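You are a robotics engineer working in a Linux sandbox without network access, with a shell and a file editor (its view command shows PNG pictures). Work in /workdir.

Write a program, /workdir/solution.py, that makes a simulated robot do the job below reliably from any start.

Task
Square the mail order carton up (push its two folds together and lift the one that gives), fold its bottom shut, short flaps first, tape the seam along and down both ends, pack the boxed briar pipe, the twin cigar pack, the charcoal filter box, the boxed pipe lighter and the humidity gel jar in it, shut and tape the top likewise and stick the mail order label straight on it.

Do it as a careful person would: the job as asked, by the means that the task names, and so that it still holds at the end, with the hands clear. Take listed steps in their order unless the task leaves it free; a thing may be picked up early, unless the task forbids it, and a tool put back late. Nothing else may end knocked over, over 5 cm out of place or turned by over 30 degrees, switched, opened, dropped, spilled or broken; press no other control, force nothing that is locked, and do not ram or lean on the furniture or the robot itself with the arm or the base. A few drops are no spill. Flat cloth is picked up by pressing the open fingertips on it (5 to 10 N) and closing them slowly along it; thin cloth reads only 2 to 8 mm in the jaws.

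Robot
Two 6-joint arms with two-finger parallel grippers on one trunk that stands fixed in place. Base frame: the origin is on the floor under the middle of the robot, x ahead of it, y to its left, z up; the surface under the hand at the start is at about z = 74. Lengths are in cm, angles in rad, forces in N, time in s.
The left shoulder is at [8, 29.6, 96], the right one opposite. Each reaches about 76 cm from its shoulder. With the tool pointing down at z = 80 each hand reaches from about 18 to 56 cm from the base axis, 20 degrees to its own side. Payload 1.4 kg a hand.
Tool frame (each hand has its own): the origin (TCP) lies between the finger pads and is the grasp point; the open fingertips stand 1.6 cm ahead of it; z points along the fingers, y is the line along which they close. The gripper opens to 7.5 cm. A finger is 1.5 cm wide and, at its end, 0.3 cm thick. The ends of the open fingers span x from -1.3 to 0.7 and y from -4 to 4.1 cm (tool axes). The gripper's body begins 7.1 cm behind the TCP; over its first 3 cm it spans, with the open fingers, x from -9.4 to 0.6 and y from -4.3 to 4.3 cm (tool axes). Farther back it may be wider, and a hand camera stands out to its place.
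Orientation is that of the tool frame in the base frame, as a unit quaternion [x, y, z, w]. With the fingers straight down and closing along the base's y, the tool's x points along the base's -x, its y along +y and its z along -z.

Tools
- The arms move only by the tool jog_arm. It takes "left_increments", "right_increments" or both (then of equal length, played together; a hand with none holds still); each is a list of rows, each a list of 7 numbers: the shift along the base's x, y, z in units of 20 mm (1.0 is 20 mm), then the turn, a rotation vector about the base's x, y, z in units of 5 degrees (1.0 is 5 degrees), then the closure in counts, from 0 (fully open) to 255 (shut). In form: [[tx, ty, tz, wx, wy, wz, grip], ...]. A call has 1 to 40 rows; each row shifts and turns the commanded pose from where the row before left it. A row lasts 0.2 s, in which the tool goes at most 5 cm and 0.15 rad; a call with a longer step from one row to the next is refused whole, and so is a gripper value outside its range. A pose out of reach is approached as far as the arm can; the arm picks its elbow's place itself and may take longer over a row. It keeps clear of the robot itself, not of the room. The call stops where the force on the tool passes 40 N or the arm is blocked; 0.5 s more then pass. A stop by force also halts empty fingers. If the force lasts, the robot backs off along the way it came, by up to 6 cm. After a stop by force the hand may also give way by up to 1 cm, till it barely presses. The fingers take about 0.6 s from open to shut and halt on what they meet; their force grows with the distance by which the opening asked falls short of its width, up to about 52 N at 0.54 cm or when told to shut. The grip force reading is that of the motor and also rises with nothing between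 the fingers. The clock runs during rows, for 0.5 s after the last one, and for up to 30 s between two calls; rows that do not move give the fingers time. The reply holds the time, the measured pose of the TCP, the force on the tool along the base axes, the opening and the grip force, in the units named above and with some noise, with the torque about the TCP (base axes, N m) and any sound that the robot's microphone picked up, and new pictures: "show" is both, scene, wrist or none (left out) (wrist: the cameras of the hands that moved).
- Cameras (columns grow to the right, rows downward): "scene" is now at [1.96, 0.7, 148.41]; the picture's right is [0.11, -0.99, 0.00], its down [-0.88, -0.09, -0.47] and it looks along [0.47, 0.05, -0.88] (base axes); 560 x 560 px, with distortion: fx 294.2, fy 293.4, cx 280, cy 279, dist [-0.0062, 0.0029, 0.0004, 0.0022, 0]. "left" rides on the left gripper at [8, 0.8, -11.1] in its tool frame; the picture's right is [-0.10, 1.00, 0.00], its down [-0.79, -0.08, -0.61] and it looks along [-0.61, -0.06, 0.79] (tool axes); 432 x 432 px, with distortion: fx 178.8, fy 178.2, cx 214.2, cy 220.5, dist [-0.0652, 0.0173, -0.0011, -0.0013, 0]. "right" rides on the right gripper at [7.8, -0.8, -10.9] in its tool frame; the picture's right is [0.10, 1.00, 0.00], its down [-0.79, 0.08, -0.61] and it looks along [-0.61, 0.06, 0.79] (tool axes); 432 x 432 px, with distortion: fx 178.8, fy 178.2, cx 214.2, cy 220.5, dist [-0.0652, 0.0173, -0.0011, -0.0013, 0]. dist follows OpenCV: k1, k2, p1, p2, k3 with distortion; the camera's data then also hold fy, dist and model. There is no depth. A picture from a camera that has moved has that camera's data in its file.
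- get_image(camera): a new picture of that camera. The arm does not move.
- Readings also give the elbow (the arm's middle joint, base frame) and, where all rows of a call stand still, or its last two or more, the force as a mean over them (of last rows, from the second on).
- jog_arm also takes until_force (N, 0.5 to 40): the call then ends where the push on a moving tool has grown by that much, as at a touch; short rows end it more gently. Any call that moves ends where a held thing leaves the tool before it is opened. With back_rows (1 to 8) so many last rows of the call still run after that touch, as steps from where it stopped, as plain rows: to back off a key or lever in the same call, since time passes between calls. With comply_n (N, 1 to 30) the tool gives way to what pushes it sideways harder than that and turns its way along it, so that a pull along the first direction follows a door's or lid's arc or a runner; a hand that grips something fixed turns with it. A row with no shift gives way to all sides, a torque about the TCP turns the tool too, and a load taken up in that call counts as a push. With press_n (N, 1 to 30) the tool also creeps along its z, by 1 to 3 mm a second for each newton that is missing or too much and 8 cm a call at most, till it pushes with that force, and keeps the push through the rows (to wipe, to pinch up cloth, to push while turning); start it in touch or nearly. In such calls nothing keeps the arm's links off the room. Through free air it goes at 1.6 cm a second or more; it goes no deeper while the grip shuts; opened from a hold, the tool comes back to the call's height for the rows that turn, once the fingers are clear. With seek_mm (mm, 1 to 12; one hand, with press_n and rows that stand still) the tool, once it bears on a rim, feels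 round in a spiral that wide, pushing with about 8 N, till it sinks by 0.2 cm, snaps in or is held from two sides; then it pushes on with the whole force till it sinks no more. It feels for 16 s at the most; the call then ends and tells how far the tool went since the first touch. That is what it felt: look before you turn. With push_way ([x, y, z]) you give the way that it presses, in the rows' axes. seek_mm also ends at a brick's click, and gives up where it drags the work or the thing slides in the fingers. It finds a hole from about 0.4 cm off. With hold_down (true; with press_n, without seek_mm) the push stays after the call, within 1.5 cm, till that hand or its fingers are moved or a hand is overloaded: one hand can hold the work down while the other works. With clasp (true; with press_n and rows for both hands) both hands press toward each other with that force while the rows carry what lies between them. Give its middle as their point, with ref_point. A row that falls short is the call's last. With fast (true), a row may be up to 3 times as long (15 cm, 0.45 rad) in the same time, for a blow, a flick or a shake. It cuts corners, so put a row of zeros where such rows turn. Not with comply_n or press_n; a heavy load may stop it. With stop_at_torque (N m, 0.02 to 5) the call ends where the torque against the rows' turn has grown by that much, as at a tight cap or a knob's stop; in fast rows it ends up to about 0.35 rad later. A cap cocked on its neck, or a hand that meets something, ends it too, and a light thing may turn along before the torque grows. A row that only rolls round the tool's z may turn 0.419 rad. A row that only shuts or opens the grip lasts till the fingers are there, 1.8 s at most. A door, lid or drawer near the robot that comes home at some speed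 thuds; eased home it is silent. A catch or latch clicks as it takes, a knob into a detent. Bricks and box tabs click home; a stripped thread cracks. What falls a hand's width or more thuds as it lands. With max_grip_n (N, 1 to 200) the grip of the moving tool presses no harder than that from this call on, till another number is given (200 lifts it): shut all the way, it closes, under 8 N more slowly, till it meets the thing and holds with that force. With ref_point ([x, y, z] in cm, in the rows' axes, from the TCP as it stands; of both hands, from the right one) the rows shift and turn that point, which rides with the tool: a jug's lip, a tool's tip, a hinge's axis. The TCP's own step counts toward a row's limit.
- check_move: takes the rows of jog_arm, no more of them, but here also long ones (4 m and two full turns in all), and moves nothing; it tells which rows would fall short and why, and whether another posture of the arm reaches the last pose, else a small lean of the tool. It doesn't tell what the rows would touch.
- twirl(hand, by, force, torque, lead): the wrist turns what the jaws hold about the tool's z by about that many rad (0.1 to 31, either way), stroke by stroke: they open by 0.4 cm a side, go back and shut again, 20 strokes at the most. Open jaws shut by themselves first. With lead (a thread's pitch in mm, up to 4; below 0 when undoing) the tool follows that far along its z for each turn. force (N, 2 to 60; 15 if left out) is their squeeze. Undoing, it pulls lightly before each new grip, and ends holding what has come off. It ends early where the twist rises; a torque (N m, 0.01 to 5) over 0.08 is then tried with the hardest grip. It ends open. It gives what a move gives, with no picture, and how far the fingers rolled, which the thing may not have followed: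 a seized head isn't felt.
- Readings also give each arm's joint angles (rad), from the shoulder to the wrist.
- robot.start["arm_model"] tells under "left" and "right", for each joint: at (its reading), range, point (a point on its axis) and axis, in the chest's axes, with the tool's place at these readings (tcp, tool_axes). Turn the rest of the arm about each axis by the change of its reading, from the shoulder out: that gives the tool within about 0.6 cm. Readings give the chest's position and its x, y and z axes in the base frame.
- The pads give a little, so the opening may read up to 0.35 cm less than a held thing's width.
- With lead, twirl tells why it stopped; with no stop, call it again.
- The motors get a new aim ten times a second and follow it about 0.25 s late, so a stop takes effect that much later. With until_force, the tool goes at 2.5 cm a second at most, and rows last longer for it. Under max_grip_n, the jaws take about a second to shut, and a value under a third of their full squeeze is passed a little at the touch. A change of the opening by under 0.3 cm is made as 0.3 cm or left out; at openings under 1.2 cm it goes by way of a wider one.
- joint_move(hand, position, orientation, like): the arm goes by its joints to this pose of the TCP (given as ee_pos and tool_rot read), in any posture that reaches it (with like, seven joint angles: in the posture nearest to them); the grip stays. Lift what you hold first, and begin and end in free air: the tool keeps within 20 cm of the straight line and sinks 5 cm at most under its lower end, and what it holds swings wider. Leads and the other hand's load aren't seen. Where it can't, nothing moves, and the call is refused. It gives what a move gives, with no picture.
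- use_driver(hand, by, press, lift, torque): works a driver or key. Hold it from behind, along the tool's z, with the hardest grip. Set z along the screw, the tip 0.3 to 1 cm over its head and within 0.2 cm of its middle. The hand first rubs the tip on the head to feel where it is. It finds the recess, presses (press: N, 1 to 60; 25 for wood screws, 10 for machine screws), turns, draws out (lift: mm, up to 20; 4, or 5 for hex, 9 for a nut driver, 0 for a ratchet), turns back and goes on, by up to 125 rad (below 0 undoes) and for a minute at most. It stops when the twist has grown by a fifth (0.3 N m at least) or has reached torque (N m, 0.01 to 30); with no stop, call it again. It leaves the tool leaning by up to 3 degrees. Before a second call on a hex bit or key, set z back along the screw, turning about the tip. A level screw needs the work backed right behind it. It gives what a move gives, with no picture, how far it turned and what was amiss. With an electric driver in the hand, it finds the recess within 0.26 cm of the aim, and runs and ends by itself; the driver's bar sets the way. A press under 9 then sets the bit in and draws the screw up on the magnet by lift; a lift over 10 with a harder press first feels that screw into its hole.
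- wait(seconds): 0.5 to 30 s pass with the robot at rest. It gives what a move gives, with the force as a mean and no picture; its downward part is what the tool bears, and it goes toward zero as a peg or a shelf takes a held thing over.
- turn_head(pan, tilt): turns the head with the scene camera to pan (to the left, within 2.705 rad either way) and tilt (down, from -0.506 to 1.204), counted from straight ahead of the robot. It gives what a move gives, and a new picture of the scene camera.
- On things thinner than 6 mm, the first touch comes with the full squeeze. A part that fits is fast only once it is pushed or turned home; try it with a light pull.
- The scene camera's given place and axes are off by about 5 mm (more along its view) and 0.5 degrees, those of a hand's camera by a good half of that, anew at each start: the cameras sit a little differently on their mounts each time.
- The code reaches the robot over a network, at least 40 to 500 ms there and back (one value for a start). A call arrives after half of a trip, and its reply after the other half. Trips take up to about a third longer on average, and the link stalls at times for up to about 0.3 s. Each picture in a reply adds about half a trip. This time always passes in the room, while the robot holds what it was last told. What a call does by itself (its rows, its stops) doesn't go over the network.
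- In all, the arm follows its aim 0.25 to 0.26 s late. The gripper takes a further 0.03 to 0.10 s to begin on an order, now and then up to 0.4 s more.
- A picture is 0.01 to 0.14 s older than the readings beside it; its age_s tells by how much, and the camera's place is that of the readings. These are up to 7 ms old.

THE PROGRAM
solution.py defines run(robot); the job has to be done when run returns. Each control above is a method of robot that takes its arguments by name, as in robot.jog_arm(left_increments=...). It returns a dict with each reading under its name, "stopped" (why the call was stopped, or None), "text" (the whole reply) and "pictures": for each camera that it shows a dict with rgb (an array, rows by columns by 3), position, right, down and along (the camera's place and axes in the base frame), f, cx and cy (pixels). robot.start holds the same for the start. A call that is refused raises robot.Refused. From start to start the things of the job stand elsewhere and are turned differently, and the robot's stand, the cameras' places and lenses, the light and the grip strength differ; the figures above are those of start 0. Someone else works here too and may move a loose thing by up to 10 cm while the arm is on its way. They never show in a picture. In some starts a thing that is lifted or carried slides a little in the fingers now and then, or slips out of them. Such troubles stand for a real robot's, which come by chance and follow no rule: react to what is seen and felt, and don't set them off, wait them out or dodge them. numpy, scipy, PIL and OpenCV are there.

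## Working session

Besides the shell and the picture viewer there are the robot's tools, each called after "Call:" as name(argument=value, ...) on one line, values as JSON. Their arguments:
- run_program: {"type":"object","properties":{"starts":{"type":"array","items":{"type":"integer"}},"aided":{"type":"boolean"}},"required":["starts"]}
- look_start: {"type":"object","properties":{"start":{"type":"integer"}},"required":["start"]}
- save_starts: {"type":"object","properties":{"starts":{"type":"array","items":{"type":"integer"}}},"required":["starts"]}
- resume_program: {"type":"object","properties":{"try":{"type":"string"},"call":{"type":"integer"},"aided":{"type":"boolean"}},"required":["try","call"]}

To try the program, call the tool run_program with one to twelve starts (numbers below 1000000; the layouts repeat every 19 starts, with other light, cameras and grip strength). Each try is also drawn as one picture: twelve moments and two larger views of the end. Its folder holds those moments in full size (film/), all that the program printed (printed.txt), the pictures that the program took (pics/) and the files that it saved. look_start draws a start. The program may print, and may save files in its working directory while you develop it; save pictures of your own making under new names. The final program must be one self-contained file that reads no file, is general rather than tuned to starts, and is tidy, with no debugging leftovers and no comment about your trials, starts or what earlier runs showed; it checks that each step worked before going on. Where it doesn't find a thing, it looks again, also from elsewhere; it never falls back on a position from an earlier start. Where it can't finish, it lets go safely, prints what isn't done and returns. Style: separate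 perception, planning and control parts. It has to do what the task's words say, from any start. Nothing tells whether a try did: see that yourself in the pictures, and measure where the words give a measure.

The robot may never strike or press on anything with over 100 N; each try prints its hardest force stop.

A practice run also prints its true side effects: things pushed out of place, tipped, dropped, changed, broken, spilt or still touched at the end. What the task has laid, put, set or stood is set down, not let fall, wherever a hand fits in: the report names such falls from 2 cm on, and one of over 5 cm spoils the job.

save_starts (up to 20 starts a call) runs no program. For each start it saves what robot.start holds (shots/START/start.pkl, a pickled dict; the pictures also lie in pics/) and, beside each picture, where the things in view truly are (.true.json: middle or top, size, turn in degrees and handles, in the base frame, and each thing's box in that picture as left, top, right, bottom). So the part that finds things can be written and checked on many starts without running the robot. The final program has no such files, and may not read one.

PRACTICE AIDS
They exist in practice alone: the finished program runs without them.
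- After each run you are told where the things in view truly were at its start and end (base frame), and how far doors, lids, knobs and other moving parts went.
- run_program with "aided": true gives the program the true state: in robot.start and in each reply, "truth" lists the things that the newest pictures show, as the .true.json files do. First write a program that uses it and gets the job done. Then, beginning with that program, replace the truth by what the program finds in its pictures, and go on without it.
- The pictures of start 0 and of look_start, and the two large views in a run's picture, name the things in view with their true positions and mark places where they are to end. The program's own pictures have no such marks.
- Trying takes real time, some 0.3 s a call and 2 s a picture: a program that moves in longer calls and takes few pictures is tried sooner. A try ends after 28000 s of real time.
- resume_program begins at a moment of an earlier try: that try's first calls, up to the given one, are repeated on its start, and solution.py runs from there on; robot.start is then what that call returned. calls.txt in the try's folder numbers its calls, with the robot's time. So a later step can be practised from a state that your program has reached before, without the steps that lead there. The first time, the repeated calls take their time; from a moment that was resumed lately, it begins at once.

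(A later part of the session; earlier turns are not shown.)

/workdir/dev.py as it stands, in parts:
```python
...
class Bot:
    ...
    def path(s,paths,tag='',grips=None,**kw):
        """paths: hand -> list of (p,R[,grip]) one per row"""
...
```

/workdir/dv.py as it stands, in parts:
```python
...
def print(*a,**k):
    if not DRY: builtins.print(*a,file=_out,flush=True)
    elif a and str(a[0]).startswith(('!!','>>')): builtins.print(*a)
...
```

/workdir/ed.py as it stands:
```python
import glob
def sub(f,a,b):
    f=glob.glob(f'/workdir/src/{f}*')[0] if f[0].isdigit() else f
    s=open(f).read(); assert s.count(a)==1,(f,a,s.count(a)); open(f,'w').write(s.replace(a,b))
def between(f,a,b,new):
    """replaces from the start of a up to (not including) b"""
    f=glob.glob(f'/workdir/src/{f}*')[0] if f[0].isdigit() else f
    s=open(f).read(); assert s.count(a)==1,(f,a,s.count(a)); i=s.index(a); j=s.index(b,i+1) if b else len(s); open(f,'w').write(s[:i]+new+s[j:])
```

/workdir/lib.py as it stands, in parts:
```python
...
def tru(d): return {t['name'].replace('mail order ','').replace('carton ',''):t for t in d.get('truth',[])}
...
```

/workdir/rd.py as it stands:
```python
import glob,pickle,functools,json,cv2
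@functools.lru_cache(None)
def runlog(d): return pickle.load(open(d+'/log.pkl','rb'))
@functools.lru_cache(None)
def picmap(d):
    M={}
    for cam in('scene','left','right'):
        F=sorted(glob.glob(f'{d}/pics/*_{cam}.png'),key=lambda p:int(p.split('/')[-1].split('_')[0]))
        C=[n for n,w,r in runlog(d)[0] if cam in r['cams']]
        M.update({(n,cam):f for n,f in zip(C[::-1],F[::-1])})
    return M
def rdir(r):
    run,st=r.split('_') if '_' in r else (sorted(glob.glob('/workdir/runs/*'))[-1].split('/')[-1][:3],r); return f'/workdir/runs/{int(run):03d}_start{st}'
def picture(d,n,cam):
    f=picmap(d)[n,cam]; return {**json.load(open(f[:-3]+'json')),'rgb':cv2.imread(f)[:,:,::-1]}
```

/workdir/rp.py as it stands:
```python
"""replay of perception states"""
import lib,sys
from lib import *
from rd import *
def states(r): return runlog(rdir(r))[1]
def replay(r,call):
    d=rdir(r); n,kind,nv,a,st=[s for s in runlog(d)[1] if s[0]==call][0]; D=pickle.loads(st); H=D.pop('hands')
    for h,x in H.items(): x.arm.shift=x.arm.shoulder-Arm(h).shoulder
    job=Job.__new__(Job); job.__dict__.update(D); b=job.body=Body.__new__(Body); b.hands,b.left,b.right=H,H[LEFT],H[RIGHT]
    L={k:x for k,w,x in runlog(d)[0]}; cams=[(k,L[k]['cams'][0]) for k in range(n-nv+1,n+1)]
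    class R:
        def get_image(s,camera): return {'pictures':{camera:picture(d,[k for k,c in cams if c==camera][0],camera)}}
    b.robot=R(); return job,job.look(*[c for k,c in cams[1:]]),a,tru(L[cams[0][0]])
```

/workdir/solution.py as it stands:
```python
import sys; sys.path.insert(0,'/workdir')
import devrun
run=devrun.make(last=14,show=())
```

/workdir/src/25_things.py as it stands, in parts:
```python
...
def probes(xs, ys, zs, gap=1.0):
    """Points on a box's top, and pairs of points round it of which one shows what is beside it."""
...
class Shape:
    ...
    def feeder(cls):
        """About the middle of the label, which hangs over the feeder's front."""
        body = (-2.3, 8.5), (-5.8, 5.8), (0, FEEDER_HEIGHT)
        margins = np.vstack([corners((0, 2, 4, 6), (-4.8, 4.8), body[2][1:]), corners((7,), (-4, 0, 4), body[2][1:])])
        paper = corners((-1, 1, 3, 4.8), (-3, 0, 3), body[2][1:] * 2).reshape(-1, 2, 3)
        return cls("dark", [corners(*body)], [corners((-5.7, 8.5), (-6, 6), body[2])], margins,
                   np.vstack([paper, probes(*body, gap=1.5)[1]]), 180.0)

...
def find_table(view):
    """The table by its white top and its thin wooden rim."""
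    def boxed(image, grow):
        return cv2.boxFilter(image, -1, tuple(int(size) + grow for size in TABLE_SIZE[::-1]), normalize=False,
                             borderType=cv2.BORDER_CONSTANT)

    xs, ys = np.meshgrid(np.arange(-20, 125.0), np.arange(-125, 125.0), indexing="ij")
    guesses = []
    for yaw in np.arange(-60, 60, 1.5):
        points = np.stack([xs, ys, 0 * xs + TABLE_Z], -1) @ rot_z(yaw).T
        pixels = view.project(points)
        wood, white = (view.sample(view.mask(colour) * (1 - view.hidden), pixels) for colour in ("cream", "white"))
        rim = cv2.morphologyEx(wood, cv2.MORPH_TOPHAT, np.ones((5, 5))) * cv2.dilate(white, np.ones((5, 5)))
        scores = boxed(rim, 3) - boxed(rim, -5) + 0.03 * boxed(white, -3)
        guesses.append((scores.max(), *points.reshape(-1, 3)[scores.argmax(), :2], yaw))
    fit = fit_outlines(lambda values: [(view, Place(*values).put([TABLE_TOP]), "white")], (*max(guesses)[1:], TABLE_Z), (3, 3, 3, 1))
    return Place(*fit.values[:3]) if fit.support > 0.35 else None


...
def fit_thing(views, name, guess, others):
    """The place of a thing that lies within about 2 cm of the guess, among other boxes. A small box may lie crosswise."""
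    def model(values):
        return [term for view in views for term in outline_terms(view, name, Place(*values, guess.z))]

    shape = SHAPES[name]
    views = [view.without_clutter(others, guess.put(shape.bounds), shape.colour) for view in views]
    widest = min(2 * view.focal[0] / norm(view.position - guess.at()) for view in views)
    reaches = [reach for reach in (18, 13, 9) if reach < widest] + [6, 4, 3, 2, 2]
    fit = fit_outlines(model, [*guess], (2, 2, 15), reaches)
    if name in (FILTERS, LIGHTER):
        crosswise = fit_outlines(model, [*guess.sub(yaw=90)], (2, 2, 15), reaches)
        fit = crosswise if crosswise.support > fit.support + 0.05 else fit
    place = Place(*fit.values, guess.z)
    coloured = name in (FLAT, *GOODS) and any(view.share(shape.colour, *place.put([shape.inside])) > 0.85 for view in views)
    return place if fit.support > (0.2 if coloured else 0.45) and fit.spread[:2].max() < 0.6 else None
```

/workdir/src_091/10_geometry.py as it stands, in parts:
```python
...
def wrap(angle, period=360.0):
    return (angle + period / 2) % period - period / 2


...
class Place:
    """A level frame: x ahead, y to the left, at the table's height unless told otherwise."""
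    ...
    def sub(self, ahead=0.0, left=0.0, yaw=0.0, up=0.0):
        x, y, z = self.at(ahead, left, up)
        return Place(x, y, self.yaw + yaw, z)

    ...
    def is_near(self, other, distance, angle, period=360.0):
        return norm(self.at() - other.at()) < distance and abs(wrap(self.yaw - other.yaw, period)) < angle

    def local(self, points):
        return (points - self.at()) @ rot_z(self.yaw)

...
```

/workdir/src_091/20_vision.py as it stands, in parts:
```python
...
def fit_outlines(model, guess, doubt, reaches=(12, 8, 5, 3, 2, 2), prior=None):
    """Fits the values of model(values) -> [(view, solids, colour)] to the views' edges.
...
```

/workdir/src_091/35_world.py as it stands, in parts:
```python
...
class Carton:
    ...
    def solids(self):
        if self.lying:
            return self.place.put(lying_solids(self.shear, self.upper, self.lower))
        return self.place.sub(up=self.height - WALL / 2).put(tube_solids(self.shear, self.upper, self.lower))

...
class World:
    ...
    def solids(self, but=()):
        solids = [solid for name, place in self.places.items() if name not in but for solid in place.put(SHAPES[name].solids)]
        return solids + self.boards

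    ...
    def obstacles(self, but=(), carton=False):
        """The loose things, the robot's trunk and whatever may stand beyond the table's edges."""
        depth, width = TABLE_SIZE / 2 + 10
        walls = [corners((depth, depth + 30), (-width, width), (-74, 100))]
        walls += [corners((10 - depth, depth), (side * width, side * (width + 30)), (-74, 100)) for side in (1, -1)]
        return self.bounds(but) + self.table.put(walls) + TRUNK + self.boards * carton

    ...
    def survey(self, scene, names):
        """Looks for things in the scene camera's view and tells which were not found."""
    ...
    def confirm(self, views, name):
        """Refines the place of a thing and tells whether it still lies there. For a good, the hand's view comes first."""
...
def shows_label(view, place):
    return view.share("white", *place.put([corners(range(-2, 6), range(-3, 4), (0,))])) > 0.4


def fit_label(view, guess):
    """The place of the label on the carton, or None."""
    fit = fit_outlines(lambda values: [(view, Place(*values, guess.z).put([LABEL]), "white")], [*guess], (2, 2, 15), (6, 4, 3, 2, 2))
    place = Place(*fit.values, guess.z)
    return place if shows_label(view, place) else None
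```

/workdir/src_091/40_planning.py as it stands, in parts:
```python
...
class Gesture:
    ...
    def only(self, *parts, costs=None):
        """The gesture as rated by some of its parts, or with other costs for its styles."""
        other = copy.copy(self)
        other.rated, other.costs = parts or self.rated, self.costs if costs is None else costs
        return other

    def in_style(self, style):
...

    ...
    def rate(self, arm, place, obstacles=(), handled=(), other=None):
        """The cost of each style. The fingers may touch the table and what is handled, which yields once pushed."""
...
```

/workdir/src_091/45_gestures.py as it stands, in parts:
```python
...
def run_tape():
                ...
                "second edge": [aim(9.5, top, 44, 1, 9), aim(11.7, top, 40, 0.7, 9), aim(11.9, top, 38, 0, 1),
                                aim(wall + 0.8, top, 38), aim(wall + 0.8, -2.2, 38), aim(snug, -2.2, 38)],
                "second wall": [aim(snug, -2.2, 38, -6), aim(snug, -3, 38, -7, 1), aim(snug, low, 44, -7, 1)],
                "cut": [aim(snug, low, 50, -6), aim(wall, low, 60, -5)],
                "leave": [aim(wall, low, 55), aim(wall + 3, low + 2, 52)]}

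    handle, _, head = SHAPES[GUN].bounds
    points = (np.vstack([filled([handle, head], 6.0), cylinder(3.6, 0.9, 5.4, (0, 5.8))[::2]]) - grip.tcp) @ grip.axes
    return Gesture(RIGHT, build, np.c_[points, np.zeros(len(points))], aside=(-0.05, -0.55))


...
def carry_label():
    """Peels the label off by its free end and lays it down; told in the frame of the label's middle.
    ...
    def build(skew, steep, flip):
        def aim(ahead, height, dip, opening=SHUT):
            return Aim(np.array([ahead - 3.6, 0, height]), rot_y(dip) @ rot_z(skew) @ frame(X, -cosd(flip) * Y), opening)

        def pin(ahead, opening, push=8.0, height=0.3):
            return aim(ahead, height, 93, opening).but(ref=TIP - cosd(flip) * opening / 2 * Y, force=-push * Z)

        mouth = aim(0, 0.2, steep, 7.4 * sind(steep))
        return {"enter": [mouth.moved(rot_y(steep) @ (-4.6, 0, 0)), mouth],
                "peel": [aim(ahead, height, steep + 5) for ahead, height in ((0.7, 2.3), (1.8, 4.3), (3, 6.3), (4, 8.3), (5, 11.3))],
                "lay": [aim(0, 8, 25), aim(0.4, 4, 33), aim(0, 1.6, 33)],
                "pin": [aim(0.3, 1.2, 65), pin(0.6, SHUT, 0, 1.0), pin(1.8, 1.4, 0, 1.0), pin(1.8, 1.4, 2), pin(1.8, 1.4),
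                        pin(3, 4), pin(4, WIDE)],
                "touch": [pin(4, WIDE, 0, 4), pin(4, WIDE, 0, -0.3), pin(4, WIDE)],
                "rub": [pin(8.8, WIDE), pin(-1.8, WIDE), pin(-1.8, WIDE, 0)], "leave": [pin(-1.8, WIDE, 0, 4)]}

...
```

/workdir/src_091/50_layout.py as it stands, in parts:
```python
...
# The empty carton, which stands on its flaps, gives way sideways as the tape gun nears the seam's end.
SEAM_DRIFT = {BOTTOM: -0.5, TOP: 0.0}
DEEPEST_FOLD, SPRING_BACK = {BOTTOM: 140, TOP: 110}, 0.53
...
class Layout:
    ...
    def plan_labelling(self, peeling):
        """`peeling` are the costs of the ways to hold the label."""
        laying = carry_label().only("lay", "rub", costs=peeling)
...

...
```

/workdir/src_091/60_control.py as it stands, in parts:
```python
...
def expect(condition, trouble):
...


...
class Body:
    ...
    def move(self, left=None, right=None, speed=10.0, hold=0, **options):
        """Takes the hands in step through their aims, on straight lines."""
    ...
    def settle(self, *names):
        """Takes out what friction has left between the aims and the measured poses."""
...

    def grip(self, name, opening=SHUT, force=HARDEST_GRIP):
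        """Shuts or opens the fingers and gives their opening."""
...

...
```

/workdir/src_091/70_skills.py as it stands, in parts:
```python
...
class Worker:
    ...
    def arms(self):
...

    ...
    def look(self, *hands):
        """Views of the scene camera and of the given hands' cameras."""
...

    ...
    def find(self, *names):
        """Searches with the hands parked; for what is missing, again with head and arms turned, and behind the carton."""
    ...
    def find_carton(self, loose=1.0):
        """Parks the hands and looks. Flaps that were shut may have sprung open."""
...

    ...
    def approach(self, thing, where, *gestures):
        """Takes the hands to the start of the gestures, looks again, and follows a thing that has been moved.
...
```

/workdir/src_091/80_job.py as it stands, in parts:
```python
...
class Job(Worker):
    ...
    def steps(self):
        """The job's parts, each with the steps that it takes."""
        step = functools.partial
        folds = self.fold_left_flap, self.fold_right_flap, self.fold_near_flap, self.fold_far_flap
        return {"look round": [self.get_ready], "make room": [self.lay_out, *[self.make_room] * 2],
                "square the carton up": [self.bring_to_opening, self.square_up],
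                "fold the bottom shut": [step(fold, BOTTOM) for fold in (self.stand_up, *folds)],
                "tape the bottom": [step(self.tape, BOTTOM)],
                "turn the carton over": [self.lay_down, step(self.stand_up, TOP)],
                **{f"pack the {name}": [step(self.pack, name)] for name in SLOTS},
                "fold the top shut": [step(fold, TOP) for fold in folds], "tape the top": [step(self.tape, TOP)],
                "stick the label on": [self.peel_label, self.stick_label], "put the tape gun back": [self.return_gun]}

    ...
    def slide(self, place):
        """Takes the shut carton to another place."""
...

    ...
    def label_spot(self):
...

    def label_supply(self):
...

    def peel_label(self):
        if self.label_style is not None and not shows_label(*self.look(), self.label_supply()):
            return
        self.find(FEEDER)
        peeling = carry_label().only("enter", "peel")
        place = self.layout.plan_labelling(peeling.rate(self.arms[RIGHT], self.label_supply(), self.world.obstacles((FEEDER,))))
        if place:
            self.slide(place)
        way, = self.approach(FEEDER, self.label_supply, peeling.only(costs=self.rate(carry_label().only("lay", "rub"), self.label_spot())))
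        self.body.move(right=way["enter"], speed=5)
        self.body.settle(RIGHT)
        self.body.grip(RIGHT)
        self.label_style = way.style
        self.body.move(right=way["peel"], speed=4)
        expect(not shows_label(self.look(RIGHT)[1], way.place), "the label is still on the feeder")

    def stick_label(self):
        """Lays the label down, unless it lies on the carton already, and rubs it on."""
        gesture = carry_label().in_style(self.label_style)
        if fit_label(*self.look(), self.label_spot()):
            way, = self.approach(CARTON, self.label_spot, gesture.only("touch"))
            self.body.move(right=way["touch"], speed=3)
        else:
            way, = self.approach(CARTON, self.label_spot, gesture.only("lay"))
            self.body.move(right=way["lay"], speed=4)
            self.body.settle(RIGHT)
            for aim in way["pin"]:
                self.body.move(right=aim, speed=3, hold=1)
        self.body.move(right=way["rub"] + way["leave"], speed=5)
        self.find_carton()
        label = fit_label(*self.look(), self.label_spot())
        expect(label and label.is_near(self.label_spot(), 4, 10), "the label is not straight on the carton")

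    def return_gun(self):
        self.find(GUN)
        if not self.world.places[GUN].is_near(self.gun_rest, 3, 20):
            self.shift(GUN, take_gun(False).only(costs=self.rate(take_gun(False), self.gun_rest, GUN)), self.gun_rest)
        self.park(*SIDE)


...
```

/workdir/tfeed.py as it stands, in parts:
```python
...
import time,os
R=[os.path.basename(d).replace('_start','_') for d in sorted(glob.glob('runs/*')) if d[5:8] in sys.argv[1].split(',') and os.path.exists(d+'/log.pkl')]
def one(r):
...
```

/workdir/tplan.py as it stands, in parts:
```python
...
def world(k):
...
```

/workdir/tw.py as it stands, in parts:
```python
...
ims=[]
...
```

```bash
cd /workdir && export OMP_NUM_THREADS=1 && cat > t.py <<'E'
from rp import *
for r in ('091_229','091_228','091_230'):
    L=runlog(rdir(r))[0]
    for n,w,x in L:
        if 'stick_labe418' in str(w) or 'stick_labe419' in str(w):
            T=tru(x); l=T.get('label',{})
            print(r,n,np.round(x['right_force'],0),np.round(x['right_ee_pos'],1),x['right_grip_width'],x['right_grip_force'],x.get('heard'),(x['stopped'] or '')[:20])
L=runlog(rdir('091_229'))[0]; print([x for n,w,x in L if n==481][0]['text'][:700])
E
python3 t.py; grep -n "stop" runs/087_start21[15]/calls.txt | cut -c1-300; tail -22 runs/087_start211/calls.txt | cut -c1-200
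```

```text
091_229 476 [-1. -0.  1.] [ 44.8 -13.5  87.2] 0.02 48.5 None 
091_229 477 [-4. -2.  2.] [ 45.8 -14.2  87.8] 0.02 49.0 None 
091_229 478 [-4. -1.  1.] [ 45.6 -14.2  87.7] 1.43 0.0 None 
091_229 479 [-1.  1.  4.] [ 45.  -13.5  87.2] 1.45 0.7 None 
091_229 480 [ 2.  2. 11.] [ 45.  -13.6  86.9] 1.47 3.8 None 
091_229 481 [8. 4. 3.] [ 44.7 -13.4  86.4] 3.57 0.0 None stopped in row 2 (ri
091_229 493 [ 0. -1. -1.] [41.5 -9.6 90.2] 7.48 0.1 None 
091_228 478 [-0. -1.  2.] [ 45.  -10.2  88.3] 0.03 51.4 None 
091_228 479 [-4. -3.  5.] [ 46.3 -11.4  88.5] 0.03 52.0 None 
091_228 480 [-5. -2.  1.] [ 45.4 -10.6  87.6] 1.43 1.2 None 
091_228 481 [1. 1. 9.] [ 45.4 -10.2  87.4] 1.49 3.8 None 
091_228 482 [-4. -1. 13.] [ 45.4 -10.4  87.1] 1.49 6.5 None 
091_228 483 [-2. -0. 10.] [ 44.9 -10.5  86.3] 3.97 0.0 None 
091_228 484 [ 0.  2. 10.] [43.8 -9.6 86.5] 7.44 0.0 None 
091_228 485 [-1. -1. -2.] [40.6 -6.9 89.8] 7.47 0.0 None 
091_230 488 [-2. -2.  0.] [49.8 -5.8 87. ] 0.04 54.0 None 
091_230 489 [-4. -3.  0.] [50.7 -6.3 87.4] 0.04 53.6 None 
091_230 490 [-4. -2. -1.] [50.6 -6.5 87. ] 1.44 0.1 None 
091_230 491 [4. 2. 5.] [50.4 -6.6 86.2] 1.4 0.1 None 
091_230 492 [ 0. -0.  9.] [50.3 -6.6 86.1] 1.4 0.0 None 
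091_230 493 [ 2.  1. 11.] [49.3 -6.1 86.3] 3.98 0.0 None 
091_230 494 [ 1.  2. 11.] [48.  -5.3 86.6] 7.45 0.1 None 
091_230 495 [-1. -2. -2.] [45.  -3.3 89.7] 7.49 0.0 None 
599 1426.8 s jog_arm
600 1427.7 s joint_move
601 1428.6 s joint_move
602 1428.8 s get_image
603 1429.5 s get_image
604 1429.8 s get_image
605 1430.3 s get_image
606 1436.1 s jog_arm
607 1436.3 s get_image
608 1436.7 s get_image
609 1439.0 s jog_arm
610 1439.9 s jog_arm
611 1442.1 s jog_arm
612 1444.2 s jog_arm
613 1448.0 s jog_arm
614 1449.9 s jog_arm
615 1450.8 s jog_arm
616 1452.0 s jog_arm
617 1453.4 s jog_arm
618 1455.5 s jog_arm
619 1457.7 s jog_arm
620 1462.4 s jog_armTraceback (most recent call last):
  File "/workdir/t.py", line 8, in <module>
    L=runlog(rdir('091_229'))[0]; print([x for n,w,x in L if n==481][0]['text'][:700])
                                        ~~~~~~~~~~~~~~~~~~~~~~~~~~~~~~~^^^^^^^^
KeyError: 'text'
```

```bash
cd /workdir && grep -h "stopped" runs/087_start21[15]/printed.txt | cut -c1-120; tail -12 runs/087_start215/calls.txt | tr '\n' ';'; grep -c . runs/087_start211/calls.txt; grep -h "stopped" runs/0{72,77,86,91}_*/out.txt | grep -v PRINT | cut -c1-150; cat tl.py
```

```text
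Trouble: stopped in row 2 (right hand): the force on the tool passed its limit at 40 N (the readings are from after the 
Trouble: stopped in row 2 (right hand): the force on the tool passed its limit at 40 N (the readings are from after the 
552 1255.2 s jog_arm;553 1256.1 s jog_arm;554 1258.2 s jog_arm;555 1260.1 s jog_arm;556 1265.4 s jog_arm;557 1267.3 s jog_arm;558 1268.2 s jog_arm;559 1269.3 s jog_arm;560 1270.7 s jog_arm;561 1272.6 s jog_arm;562 1274.7 s jog_arm;563 1279.2 s jog_arm;620
329 pack351/pick150 L(-0.1,0.1,-0.1)w2.98  stopped in row 4 (left hand): the held thing left the tool; the commanded pose is now the measured one
217 stand_up153 R(-5.9,-3.4,-2.4)  stopped in row 6 (right hand): the held thing left the tool; the commanded pose is now the measured one
174 stand_up152 R(0.1,-0.2,0.2)w1.85 W40 fb-8  stopped in row 5 (right hand): the held thing left the tool; the commanded pose is now the measured one
268 stand_up153 R(-6.7,-3.7,-2.9) ft0  stopped in row 5 (right hand): the held thing left the tool; the commanded pose is now the measured one
282 stand_up152 R(0.8,0.3,1.0)w1.57 ft-4  stopped in row 4 (right hand): the held thing left the tool; the commanded pose is now the measured one
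131 stand_up149 R(0.3,0.1,0.3)w1.96 W40 fb-6  stopped in row 4 (right hand): the held thing left the tool; the commanded pose is now the measured one
272 stand_up150 R(-8.4,-1.7,-3.5) ft-1  stopped in row 4 (right hand): the held thing left the tool; the commanded pose is now the measured one
213 stand_up150 R(-7.0,-5.5,-3.3) ft-0  stopped in row 4 (right hand): the held thing left the tool; the commanded pose is now the measured one
115 stand_up149 R(-0.1,-0.0,-0.1)w2.08 W41 fb-4  stopped in row 5 (right hand): the held thing left the tool; the commanded pose is now the measured o
277 stand_up150 R(-8.0,-4.2,-3.5)  stopped in row 3 (right hand): the held thing left the tool; the commanded pose is now the measured one
82 stand_up150 R(-10.6,1.0,-9.1) W50  stopped in row 4 (right hand): the held thing left the tool; the commanded pose is now the measured one
262 stand_up150 R(-8.3,-5.0,-3.3) ft-0  stopped in row 5 (right hand): the held thing left the tool; the commanded pose is now the measured one
461 tape319/go100 L(0.8,-2.0,1.3) R(-19.6,-53.4,-15.0)w0.00 nt76 ft75  stopped in row 6 (right hand): the held thing left the tool; the commanded pose
129 stand_up150 R(-9.8,3.5,-8.8) W49  stopped in row 4 (right hand): the held thing left the tool; the commanded pose is now the measured one
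171 stand_up150 R(-7.6,3.8,-7.2) W51 fb-3  stopped in row 5 (right hand): the held thing left the tool; the commanded pose is now the measured one
59 set_down305/go100 L(-0.1,-0.4,-0.2)w3.16  stopped in row 18 (left hand): the held thing left the tool; the commanded pose is now the measured one
244 stand_up153 R(-6.9,-3.9,-3.0)  stopped in row 4 (right hand): the held thing left the tool; the commanded pose is now the measured one
318 stage79/pick164 L(0.1,-0.1,-0.2)w3.00  stopped in row 4 (left hand): the held thing left the tool; the commanded pose is now the measured one
404 stand_up152 R(0.8,0.4,1.0)w1.66 ft-5  stopped in row 4 (right hand): the held thing left the tool; the commanded pose is now the measured one
258 stand_up153 R(-8.3,-4.3,-3.2)  stopped in row 5 (right hand): the held thing left the tool; the commanded pose is now the measured one
150 stand_up152 R(0.2,0.1,0.4)w2.14 W43  stopped in row 5 (right hand): the held thing left the tool; the commanded pose is now the measured one
308 pack377/pick164 L(0.0,0.0,-0.0)w2.82  stopped in row 4 (left hand): the held thing left the tool; the commanded pose is now the measured one
235 stand_up153 R(-8.4,-4.5,-3.2)  stopped in row 5 (right hand): the held thing left the tool; the commanded pose is now the measured one
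73 stand_up152 R(0.2,0.2,0.1)w2.08 W40 fb-5  stopped in row 5 (right hand): the held thing left the tool; the commanded pose is now the measured one
306 pack377/pick164 L(0.1,0.0,0.2)w1.51  stopped in row 4 (left hand): the held thing left the tool; the commanded pose is now the measured one
59 stage79/pick164 L(-0.1,-0.2,0.3)w2.72  stopped in row 4 (left hand): the held thing left the tool; the commanded pose is now the measured one
372 stand_up153 R(-7.4,-4.9,-3.3)  stopped in row 6 (right hand): the held thing left the tool; the commanded pose is now the measured one
36 stage79/pick164 L(0.2,0.1,-0.1)w3.33  stopped in row 4 (left hand): the held thing left the tool; the commanded pose is now the measured one
213 stand_up152 R(0.7,0.6,0.9)w2.07  stopped in row 5 (right hand): the held thing left the tool; the commanded pose is now the measured one
215 stand_up153 R(-9.4,-5.1,-3.8)  stopped in row 4 (right hand): the held thing left the tool; the commanded pose is now the measured one
207 stand_up153 R(-7.9,-4.8,-3.6) ft-1  stopped in row 3 (right hand): the held thing left the tool; the commanded pose is now the measured one
300 pack377/pick164 L(0.1,0.1,0.1)w2.09  stopped in row 4 (left hand): the held thing left the tool; the commanded pose is now the measured one
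455 stick_labe418 R(-0.2,0.5,1.3)  stopped in row 1 (right hand): the held thing left the tool; the commanded pose is now the measured one
166 stand_up153 R(-8.8,2.6,-8.2) W50  stopped in row 4 (right hand): the held thing left the tool; the commanded pose is now the measured one
302 stand_up153 R(-10.9,2.6,-3.9)  stopped in row 3 (right hand): the held thing left the tool; the commanded pose is now the measured one
254 stand_up153 R(-7.1,-4.5,-3.2) ft0  stopped in row 4 (right hand): the held thing left the tool; the commanded pose is now the measured one
481 stick_labe418 R(-0.9,0.7,-0.5)w3.57  stopped in row 2 (right hand): the force on the tool passed its limit at 40 N (the readings are from after th
115 stand_up153 R(-10.0,2.0,-8.6) W51 fb-3  stopped in row 5 (right hand): the held thing left the tool; the commanded pose is now the measured one
266 stand_up153 R(-8.0,-1.8,-3.2) ft-0  stopped in row 4 (right hand): the held thing left the tool; the commanded pose is now the measured one
205 stand_up152 R(0.7,0.4,1.2)w1.58 ft-4  stopped in row 4 (right hand): the held thing left the tool; the commanded pose is now the measured one
import sys,glob,re
from rd import *
from lib import *
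from devrun import SH
for d in sorted(sum((glob.glob(f'/workdir/runs/{r}_start*') for r in sys.argv[1:]),[])):
    try: L=runlog(d)[0]
    except Exception: continue
    txt=open(d+'/out.txt').read()
    PL={int(m[1]):m[2] for m in re.finditer(r'(\d+) +plan push_flap\d+ l (\S+)',txt)}; PF={int(m[1]):m[2] for m in re.finditer(r'(\d+) +plan pinch_far_\d+ r (.*)',txt)}
    A={};cur=None;out=[]
    for n,w,r in L:
        T=tru(r); A.update({k:T[m]['now'] for m,k in SH.items() if m in T}); pf=PF.get(n) or (pf if n>min(PF,default=1e9) else '')
        e='t' if A.get('fb',0)>60 else 'b'
        if n in PL: cur=[f'{n}[{pf}]{PL[n]}']
        elif cur and w.startswith('push_flap') and '/' not in w:
            cur.append('%.0f/%.0f/%.0f:%.0f'%(A['W'],A.get('n'+e,0),A['f'+e],A['l'+e]))
            if A['l'+e]>30 or len(cur)>7: out.append(' '.join(cur)); cur=None
    print(d.split('/')[-1].replace('start',''),'\n      '.join(out))
```

```bash
cd /workdir && export OMP_NUM_THREADS=1 && cat > e.py <<'E'
from ed import *
sub('25','''    if name in (FILTERS, LIGHTER):
        crosswise = fit_outlines(model, [*guess.sub(yaw=90)], (2, 2, 15), reaches)
''','''    middle = shape.solids[0][:, 0].mean()
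    for turned in {FILTERS: [90], LIGHTER: [90], FEEDER: [90, -90]}.get(name, ()):
        crosswise = fit_outlines(model, [*guess.sub(middle, yaw=turned).sub(-middle)], (2, 2, 15), reaches)
''')
sub('25','A small box may lie crosswise.','A stubby one may lie crosswise.')
E
python3 e.py; grep -n "def sub" -A6 src/10_geometry.py; grep -n "def time_to" -A8 src/*.py; time python3 tfeed.py 072,077,086,091
cat > t.py <<'E'
from rp import *
import lib
of=lib.fit_outlines
def f(*a,**k):
    r=of(*a,**k); print('   fit',np.round(r.values,1),round(r.support,2)); return r
lib.fit_thing.__globals__['fit_outlines']=f
for r,c in (('091_226',33),('091_226',533),('072_17',33),('091_227',6),('091_227',3)):
    job,views,a,T=replay(r,c); print(r,c,T['label']['centre'],T['label']['yaw']+90); job.world.survey(views[0],[FEEDER])
for r,c in (('091_226',549),):
    job,views,a,T=replay(r,c); print(r,c,T['label']['centre'],T['label']['yaw']+90,job.world.places[FEEDER]); job.world.confirm(views,FEEDER)
E
python3 t.py
```

```text
119:    def sub(self, ahead=0.0, left=0.0, yaw=0.0, up=0.0):
120-        x, y, z = self.at(ahead, left, up)
121-        return Place(x, y, self.yaw + yaw, z)
122-
123-    def toward(self, other, part):
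124-        x, y, z = self.at() + part * (other.at() - self.at())
125-        return Place(x, y, self.yaw + part * wrap(other.yaw - self.yaw), z)
src/15_arm.py:51:    def time_to(self, other, speed):
src/15_arm.py-52-        turned = np.degrees(norm(to_rotvec(other.axes @ self.axes.T)))
src/15_arm.py-53-        return max(norm(self.about(other.ref).point - other.point) / speed, turned / 33, norm(other.force - self.force) / 20)
src/15_arm.py-54-
src/15_arm.py-55-    def toward(self, other, part):
src/15_arm.py-56-        start = self.about(other.ref)
src/15_arm.py-57-
src/15_arm.py-58-        def blend(name):
src/15_arm.py-59-            return getattr(start, name) * (1 - part) + getattr(other, name) * part
072_5 3:2.2/0 18:2.2/0 | 077_22 6:miss | 077_25 3:3.4/-1 18:3.4/-1 31:3.4/-1 44:3.4/-1 57:3.4/-1 | 086_25 3:3.4/-1 18:3.4/-1 | 091_226 25:1.2/0 33:3.0/85 533:2.9/85 | 091_227 6:miss 17:miss
194 [[  0.   -0.9 -26.8]
 [  0.1  -0.5 -25.4]
 [  0.4   0.4   0. ]
 [  2.2   1.7  12.8]
 [  3.4  84.9  85.1]]
091_226 33 [20.4, -59.2, 81.5] -32.0
   fit [ 35.4 -35.6 -32.2  74.1] 0.78
   fit [ 21.  -62.1  52.9] 0.59
   fit [ 27.4 -59.6 146.7] 0.19
   fit [ 22.5 -56.  -33.7] 0.25
091_226 533 [20.4, -59.2, 81.5] -32.0
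   fit [ 21.  -62.1  52.8] 0.57
   fit [ 26.9 -60.5 146.8] 0.22
   fit [ 21.8 -57.1 -33.6] 0.32
072_17 33 [20.4, -59.2, 81.5] -32.0
   fit [ 21.  -62.   53.1] 0.59
   fit [ 25.6 -62.3 147.8] 0.54
   fit [ 20.4 -59.1 -31.9] 0.89
091_227 6 [62.6, -40.3, 81.5] -25.0
   fit [24.6 40.9 91.3] 0.07
   fit [ 27.2  43.7 174.7] 0.0
   fit [21.  43.4 -5.6] 0.01
091_227 3 [62.6, -40.3, 81.5] -25.0
   fit [ 59.1 -15.8   2.2  73.6] 0.8
   fit [ 62.3 -39.8 -24.2] 0.94
   fit [ 63.3 -43.5  69.8] 0.44
   fit [  65.5  -37.7 -110.1] 0.43
091_226 549 [20.4, -59.2, 81.5] -32.0 Place(x=np.float64(20.43607758706643), y=np.float64(-59.2340206698865), yaw=np.float64(-31.811403314392113), z=np.float64(74.0))
   fit [ 20.2 -59.5 -29.5] 0.58
   fit [ 20.6 -63.1  57.6] 0.33
   fit [  23.9  -57.8 -122.4] 0.3
real	0m28.841s
user	0m52.953s
sys	0m2.051s
```

```bash
cd /workdir && export OMP_NUM_THREADS=1 && cat > e.py <<'E'
from ed import *
sub('25','''    middle = shape.solids[0][:, 0].mean()
    for turned in {FILTERS: [90], LIGHTER: [90], FEEDER: [90, -90]}.get(name, ()):
        crosswise = fit_outlines(model, [*guess.sub(middle, yaw=turned).sub(-middle)], (2, 2, 15), reaches)
''','''    if name in (FILTERS, LIGHTER):
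        crosswise = fit_outlines(model, [*guess.sub(yaw=90)], (2, 2, 15), reaches)
''')
sub('25','A stubby one may lie crosswise.','A small box may lie crosswise.')
sub('25','probes(*body, gap=1.5)[1]]), 180.0)','probes(*body, gap=1.5)[1]]), 90.0)')
sub('25','''which hangs over the feeder's front."""''','''which hangs over the feeder's front, toward the table's front."""''')
E
python3 e.py; python3 tfeed.py 072,077,086,091; cat src/40_planning.py | sed -n 1,110p; grep -n "label\|carton\"" runs/086_start36/*.txt | tail -5 | cut -c1-200
```

```text
072_5 3:2.2/0 18:2.2/0 | 077_22 6:miss | 077_25 3:3.4/-1 18:3.4/-1 31:3.4/-1 44:3.4/-1 57:3.4/-1 | 086_25 3:3.4/-1 18:3.4/-1 | 091_226 25:1.2/0 | 091_227 6:miss 17:miss
194 [[  0.   -0.9 -26.8]
 [  0.1  -0.5 -25.4]
 [  0.4   0.4   0. ]
 [  1.6   1.5   2.4]
 [  3.4   2.   13.8]]
# ======================================================================================
# Planning: routes, styles and places
# ======================================================================================

DOABLE, HOPELESS = 2.0, 12.0


def shortfall(value, wanted):
    """0 where there is as much as wanted, 1 where there is none, and growing fast below that."""
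    return np.maximum(1 - value / wanted, 0) ** 2


def ball_gaps(centres, other):
    """Distance of points from the nearest of the balls, which are given as centres and radii."""
    sizes = np.ceil(2 * other[1]) / 2
    return np.min([cKDTree(other[0][sizes == size]).query(centres, distance_upper_bound=size + 12)[0] - size
                   for size in np.unique(sizes)], 0).clip(max=12)


def plan_route(arm, start, goal, opening, cargo, obstacles, other):
    """Postures that lead from start to goal clear of everything, or None."""
    def room(joints):
        centres, radii = arm.balls(joints, opening, cargo)
        return (np.min([gaps(centres, obstacles), centres[..., 2] - TABLE_Z, ball_gaps(centres, other) - 2], 0) - radii).min(-1)

    ends = np.array([start, goal])
    end_room = room(ends)

    def free(joints):
        away = np.abs(joints[:, None] - ends).max(-1)
        return room(joints) > np.minimum((end_room + 3 * away).min(-1) - 0.4, 1.8)

    def passable(first, second):
        return free(np.linspace(first, second, int(np.abs(second - first).max() / 0.04) + 2)).all()

    if passable(start, goal):
        return [goal]
    chance = np.random.default_rng(0)
    seeds = start + np.clip(chance.uniform(-0.4, 1.4, (260, 1)), 0, 1) * (goal - start)
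    seeds += chance.normal(0, (0.3, 0.3, 0.3, 0.5, 0.4, 0.5), (260, 6)) * chance.uniform(0.1, 1.3, (260, 1))
    seeds[:, 1] -= chance.uniform(0, 0.4, 260)
    tcps, axes, _, _ = arm.chain(ends)
    escapes = [arm.reach(Aim(tcp + up * Z - back * tool[:, 2], tool, ref=ZERO))
               for tcp, tool in zip(tcps, axes) for up, back in ((4, 0), (9, 0), (0, 5), (6, 6), (14, 4))]
    nodes = np.clip(np.vstack([escapes, seeds]), arm.low + 0.03, arm.high - 0.03)
    nodes = np.vstack([ends, nodes[free(nodes)][:90]])
    lengths = cdist(nodes, nodes, "minkowski", p=2, w=(6, 6, 4, 1, 1, 0.7)) ** 1.15
    for _ in range(300):
        distances, before = dijkstra(lengths, indices=1, return_predecessors=True)
        if np.isinf(distances[0]):
            break
        path = [0]
        while path[-1] != 1:
            path.append(before[path[-1]])
        blocked = [(i, j) for i, j in zip(path, path[1:]) if not passable(nodes[i], nodes[j])]
        if not blocked:
            return list(nodes[path[1:]])
        for i, j in blocked:
            lengths[i, j] = lengths[j, i] = 0
    return None


class Way(dict):
    """A gesture's aims by part, in one style and at one place."""

    def __init__(self, parts, style, place):
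        super().__init__({part: [aim.put(place) for aim in aims] for part, aims in parts.items()})
        self.parts, self.style, self.place = parts, style, place

    def at(self, place):
        return Way(self.parts, self.style, place)

    def gliding(self, part, place):
        """The last aim of a part, as it rides with the thing to another place."""
        return [self.parts[part][-1].put(self.place.toward(place, share)) for share in np.linspace(0, 1, 5)]


class Gesture:
    """What one hand does to a thing, told in the thing's frame, in each of several styles.

    build(**style) gives the gesture's parts as {name: [aims]}. Of the values that a
    choice may take, the earlier ones are preferred.
    """

    def __init__(self, hand, build, cargo=(), **choices):
        self.hand, self.name, self.cargo = hand, build.__qualname__, cargo
        self.styles = [dict(zip(choices, values)) for values in itertools.product(*choices.values())]
        self.costs = np.array([0.03 * sum(ranks) for ranks in itertools.product(*(range(len(c)) for c in choices.values()))])
        self.ways = [build(**style) for style in self.styles]
        self.rated = list(self.ways[0])

    def only(self, *parts, costs=None):
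        """The gesture as rated by some of its parts, or with other costs for its styles."""
        other = copy.copy(self)
        other.rated, other.costs = parts or self.rated, self.costs if costs is None else costs
        return other

    def in_style(self, style):
        return self.only(costs=np.where(np.arange(len(self.ways)) == style, 0, np.inf))

    def table(self, name, styles):
        return np.array([[getattr(aim, name) for part in self.rated for aim in self.ways[k][part]] for k in styles])

    def postures(self, arm, places, styles):
        """Joint angles and the cost of reaching them, by place and style."""
        turns = rot_z(np.array([place.yaw for place in places]))[:, None, None]
        origins = np.array([(place.x, place.y, place.z) for place in places])[:, None, None]
        tcps = (turns @ self.table("tcp", styles)[..., None])[..., 0] + origins
        joints, margins = arm.posture(tcps, turns @ self.table("axes", styles))
        slack = 0.43 * (joints[..., 2] - 0.24) ** 2
runs/086_start36/out.txt:509:630   CONFIRM label feeder 1 (19.9,-59.5,-31.6) lab(-0.5,-0.3,0.4)
runs/086_start36/out.txt:510:631 peel_label400 R(0.3,-0.0,0.1)  
runs/086_start36/out.txt:511:632 peel_label401  
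runs/086_start36/out.txt:512:633 peel_label402 R(0.6,0.1,0.7)w0.03  
runs/086_start36/out.txt:513:634 peel_label404 R(0.1,0.0,-0.1)  
```

```bash
cd /workdir && export OMP_NUM_THREADS=1 && cat > tlab.py <<'E'
"""final label pose on the carton"""
from rp import *
import os
o=[]
for d in sorted(glob.glob('runs/*')):
    if d[5:8] not in sys.argv[1].split(',') or not os.path.exists(d+'/log.pkl'): continue
    L=runlog(d)[0]
    if not any('stick_lab' in w for n,w,x in L): continue
    T=[tru(x) for n,w,x in L if 'scene' in x['cams']][-1]
    l,c=T['label'],T['inside']; p=Place(*c['top'][:2],c['yaw']); q=p.local(np.array(l['centre']))
    o.append(f"{d[5:].replace('_start','_')} {wrap(l['yaw']-c['yaw']-90,180):.0f}° ({q[0]:.1f},{q[1]:.1f})")
print(' | '.join(o))
E
python3 tlab.py 072,077,086,091
```

```text
Traceback (most recent call last):
  File "/workdir/tlab.py", line 10, in <module>
    l,c=T['label'],T['inside']; p=Place(*c['top'][:2],c['yaw']); q=p.local(np.array(l['centre']))
                   ~^^^^^^^^^^
KeyError: 'inside'
```

```bash
cd /workdir && export OMP_NUM_THREADS=1 && python3 - <<'E'
from rp import *
L=runlog(rdir('091_228'))[0]
T=[tru(x) for n,w,x in L if 'scene' in x['cams']][-1]
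for k,v in T.items(): print(k,{a:b for a,b in v.items() if a in('centre','top','yaw','now')})
E
sed -i "s/l,c=T\['label'\],T\['inside'\]; p=Place(\*c\['top'\]\[:2\],c\['yaw'\])/l,c=T.get('label'),[tru(x)['carton'] for n,w,x in L if 'carton' in tru(x)][-1]; p=Place(*c['centre'][:2],c['yaw'])/" tlab.py; python3 tlab.py 072,077,086,091
```

```text
carton {'centre': [49.3, -6.6, 79.2], 'yaw': -40.0}
boxed briar pipe {'centre': [44.2, -17.6, 76.6], 'yaw': 136.0}
twin cigar pack {'centre': [48.5, -13.6, 76.0], 'yaw': 139.0}
charcoal filter box {'centre': [46.3, -12.1, 79.0], 'yaw': -41.0}
boxed pipe lighter {'centre': [42.8, -16.4, 79.8], 'yaw': -43.0}
humidity gel jar {'centre': [51.8, -16.7, 79.3], 'yaw': -42.0}
label {'centre': [45.9, -10.9, 84.6], 'yaw': -132.0}
red tape gun {'centre': [44.2, -56.0, 76.9], 'yaw': 25.0}
label feeder {'centre': [67.8, -35.8, 77.7], 'yaw': -83.0}
back wall {'centre': [38.3, -20.0, 79.2], 'now': 91.4}
right wall {'centre': [53.5, -21.5, 79.2], 'now': 88.6}
right top flap {'centre': [50.1, -18.8, 83.9], 'now': 89.9}
back top flap {'centre': [41.1, -16.7, 84.3], 'now': 90.1}
right bottom flap {'centre': [50.1, -18.8, 74.5], 'now': 89.7}
back bottom flap {'centre': [41.1, -16.7, 74.2], 'now': 90.0}
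072_0 1° (0.1,-5.5) | 072_1 0° (-0.8,-5.1) | 072_11 0° (-1.1,-5.0) | 072_13 -1° (-0.1,-5.0) | 072_14 0° (-0.3,-5.3) | 072_16 1° (-0.5,-5.3) | 072_17 4° (-0.1,-5.4) | 072_5 -1° (-0.7,-5.0) | 072_7 -2° (-0.2,-5.4) | 072_9 0° (-0.3,-4.0) | 077_21 -1° (-0.5,-5.2) | 077_22 1° (-0.6,-4.9) | 077_23 -1° (-0.3,-5.0) | 077_29 -1° (-0.5,-5.5) | 077_31 0° (-0.2,-5.0) | 077_32 -1° (-0.2,-5.1) | 077_35 1° (-0.8,-5.3) | 077_37 -1° (-0.3,-5.8) | 086_23 0° (-0.1,-4.9) | 086_25 0° (0.2,-5.4) | 086_27 -1° (-0.5,-5.0) | 086_34 0° (-0.4,-5.0) | 086_36 -1° (-0.3,-5.5) | 086_39 2° (-0.1,-5.1) | 086_40 -1° (-0.4,-5.1) | 086_43 0° (-0.7,-5.3) | 086_45 -1° (0.0,-5.4) | 086_47 0° (-0.3,-5.2) | 086_48 -1° (-0.5,-5.3) | 086_52 -1° (-0.2,-5.4) | 091_221 0° (-0.4,-5.4) | 091_222 -1° (-0.2,-5.5) | 091_223 -1° (-0.2,-5.1) | 091_224 0° (-0.6,-5.8) | 091_225 2° (-1.2,-5.0) | 091_226 20° (-0.4,-3.7) | 091_228 -2° (0.2,-5.5) | 091_229 0° (-0.6,-4.9) | 091_230 0° (-0.5,-5.1) | 091_231 1° (-0.5,-4.8) | 091_233 -1° (-0.0,-5.2)
```

```bash
cd /workdir && export OMP_NUM_THREADS=1 && cat tr.py; python3 tr.py 091 | cut -c1-230
```

```text
"""roller offset / gun skew per taping call: tr.py RUN..."""
import sys,glob,re
from rd import *
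from lib import *
for d in sorted(sum((glob.glob(f'/workdir/runs/{r}_start*') for r in sys.argv[1:]),[])):
    try: L=runlog(d)[0]
    except Exception: continue
    S={int(m[1]):Place(*map(float,m[2].split(','))) for m in re.finditer(r'(\d+) +SEE 1 \((.*?)\)',open(d+'/out.txt').read())}
    out=[];last=-99;C=None
    for n,w,r in L:
        T=tru(r); C=S.get(n) or C
        if w.startswith(('roll_tape','mount_edge')) or re.fullmatch(r'tape\d+',w) and 'red tape gun' in T and C and C.local(np.array(T['red tape gun']['centre']))[1]>18:
            g=T.get('red tape gun'); c=T.get('carton')
            if n-last>8: out.append(f'|{n}')
            last=n
            if g:
                F=Place(*c['centre'][:2],c['yaw']+90) if c else C; F=min((F.sub(8.67),F.sub(-8.67)),key=lambda f:norm(f.at()-C.at())) if c else C
                p,h=F.local(np.array([g['centre'],g['handles'][0]]))
                out.append(f"{p[0]+1.5*(p[0]-h[0]):.1f}/{np.degrees((p[0]-h[0])/9.6):.0f}"+'?'*(not c)+(r.get('heard') or '').replace('rip','r').replace('snap','S').replace(', ',''))
    print(d.split('/')[-1].replace('start',''),' '.join(out).replace(' |','\n      |'))
091_221 |215 -0.4/1 -0.9/0r -0.9/0r -1.5/-1rr -1.2/-1S
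      |254 -1.2/1 -1.8/0
      |287 -0.8/0 -1.3/0r -1.5/-0r -1.1/0rr -1.1/0rSr -0.6/-1r -1.2/-4r -1.5/-4
      |333 1.3/7 0.4/7r 0.5/7r 0.5/6rr 1.1/7rrrr 1.6/6r 1.3/6r 0.3/1
      |554 -0.8/1 -0.7/1rSr -1.3/0r -1.3/0
      |592 -0.3/1 -0.2/2rSr -0.8/0r -0.8/0rr -0.3/1rrr -0.2/-2r -0.3/-1rSr -0.9/-2
091_222 |175 0.0/-0 0.2/0r 0.2/0r 0.3/0rr -0.1/0rrr 0.6/-1r 0.1/-1r -0.6/-3
      |399 -0.3/1 -0.3/1rSr -0.8/-0r -0.7/0rr -0.5/-0rrr 0.0/-2r -0.1/-1rSr -1.1/-3
091_223 |168 -0.4/1 -0.6/0r -0.6/-0r -0.2/1rr -0.9/-1rrr -0.0/-1rr -0.7/-4r -0.7/-4
      |410 -0.3/1 -0.3/0rSr -0.6/-0rr -0.1/0rr -0.3/-1rrr 0.3/-2r -0.3/-3rSr -0.8/-3
091_224 |267 -0.5/0 -0.8/0r -0.9/0r -0.9/0rr -0.5/0rrr -0.0/-1r -0.1/-1r -0.6/-2
      |486 -0.3/1 -0.7/0rSr -0.7/-0r -0.9/0rr -0.7/1rrr -0.5/-1r -1.0/-2rSr -1.2/-1
091_225 |217 -0.3/1 -0.6/1r -0.8/0r -0.7/1rr -0.5/0rrr -0.1/-1r -0.2/-1r -0.6/-1
      |471 -0.4/1 -0.2/1rSr -0.7/0r -0.6/0rr -0.3/0rrr -0.1/-2r -0.6/-2rSr -0.8/-3
091_226 |262 -0.4/1 -0.8/1r -0.9/1r -0.8/0rr -0.6/0rrr 0.3/-0r -0.5/-3r -1.0/-4
      |506 -0.5/1 -0.5/1rrSr -0.7/-0r -0.8/0rr -0.5/0rrr -0.2/-2r -0.7/-2rSr -0.9/-2
091_227 
091_228 |215 0.4/3 0.1/2r -0.3/1r -0.1/2rr -0.3/2rrr 0.0/0r -0.2/0r -0.9/-1
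      |437 0.5/3 0.5/3rSr -0.2/0r -0.2/1rr -0.2/1rrr 0.2/-1r 0.2/0rSr -0.2/-0
091_229 |200 -0.5/-0 -0.6/0r -0.8/-0r -0.5/-0rr -0.3/-1rrr 0.6/-1r 0.1/-2r -0.1/-2
      |435 -0.3/0 0.1/1rSr -0.3/0r -0.3/0rr -0.3/-0rrr -0.1/-2rr -0.3/-2rSr -0.5/-2
091_230 |227 -0.2/-1 -0.1/-0r 0.0/0r 0.2/0rr 0.1/-0rrr 0.7/-1r 0.4/-2r -0.1/-3
      |447 0.4/0 0.3/-0rSr 0.2/0r 0.3/0rr 0.6/0rrr 0.7/-2r 0.3/-2rSr -0.1/-2
091_231 |167 -0.3/-1 -0.4/-0r -0.4/0r -0.1/0rr -0.4/-1rrr 0.5/-1r 0.2/-1r -0.5/-3
      |394 -0.2/1 -0.3/0rSr -0.6/-0r -0.2/0rr 0.1/-1rrr 0.4/-3r 0.2/-2rSr -0.5/-4
091_233 |231 -0.3/-0 -0.2/1r -0.3/0r -0.3/0rr -0.5/0rrr 0.2/-1r -0.0/-1r -0.8/-2
      |449 0.2/1 0.3/1rrSr -0.1/0r -0.1/1rr -0.4/-0rrr 0.3/-1r -0.1/-1rSr -0.6/-2
```

```bash
cd /workdir && export OMP_NUM_THREADS=1 && cat > e.py <<'E'
from ed import *
sub('45','aside=(-0.05, -0.55))','aside=(0.35, 0.7, 0.0))')
sub('50','SEAM_DRIFT = {BOTTOM: -0.5, TOP: 0.0}','SEAM_DRIFT = {BOTTOM: -0.7, TOP: -0.2}')
between('80','    def peel_label(self):','    def return_gun','''    def peel_label(self):
        if self.label_style is not None and not shows_label(*self.look(), self.label_supply()):
            return
        self.find(FEEDER)
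        peeling, supply = carry_label().only("enter", "peel"), self.label_supply()
        place = self.layout.plan_labelling(peeling.rate(self.arms[RIGHT], supply, self.world.obstacles((FEEDER,))))
        if place:
            self.slide(place)
        way, = self.approach(FEEDER, self.label_supply, peeling.only(costs=self.rate(carry_label().only("lay", "rub"), self.label_spot())))
        expect(way.place.is_near(supply, 4, 10), "the label feeder is not where it was seen")
        self.body.move(right=way["enter"], speed=5)
        self.body.settle(RIGHT)
        self.body.grip(RIGHT)
        self.label_style = way.style
        self.body.move(right=way["peel"], speed=4)
        expect(not shows_label(self.look(RIGHT)[1], way.place), "the label is still on the feeder")

    def stick_label(self):
        """Lays the label down, unless it lies on the carton already, and rubs it on."""
        gesture = carry_label().in_style(self.label_style)
        if fit_label(*self.look(), self.label_spot()):
            way, = self.approach(CARTON, self.label_spot, gesture.only("touch"))
            self.body.move(right=way["touch"], speed=3)
        else:
            way, = self.approach(CARTON, self.label_spot, gesture.only("lay"))
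            self.body.move(right=way["lay"], speed=4)
            self.body.settle(RIGHT)
            for aim in way["pin"]:
                self.body.move(right=aim, speed=3, hold=1)
            self.body.move(right=way["free"], speed=0.8, hold=1)
        self.body.move(right=way["rub"] + way["leave"], speed=5)
        self.find_carton()

    def check_label(self):
        label = fit_label(*self.look(), self.label_spot())
        expect(label and label.is_near(self.label_spot(), 4, 10), "the label is not straight on the carton")

''')
sub('80','[self.peel_label, self.stick_label], "put the tape gun back"','[self.peel_label, self.stick_label, self.check_label],\n                "put the tape gun back"')
sub('45','''pin(1.8, 1.4, 2), pin(1.8, 1.4),
                        pin(3, 4), pin(4, WIDE)],''','''pin(1.8, 1.4, 2), pin(1.8, 1.4)],
                "free": [pin(3, 4), pin(4, WIDE)],''')
E
python3 e.py; ls runs/091_start22[69]/ck1[34]*; cat mk.sh; python3 tw.py 091; ./mk.sh "last=13,resume=('091_start229',13),show=()"
```

```text
runs/091_start226/ck13_532.pkl
runs/091_start229/ck13_460.pkl
runs/091_start229/ck14_496.pkl
#!/bin/bash
printf "import sys; sys.path.insert(0,'/workdir')\nimport devrun\nrun=devrun.make($1)\n" > /workdir/solution.py
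(408, 1260, 3)
```

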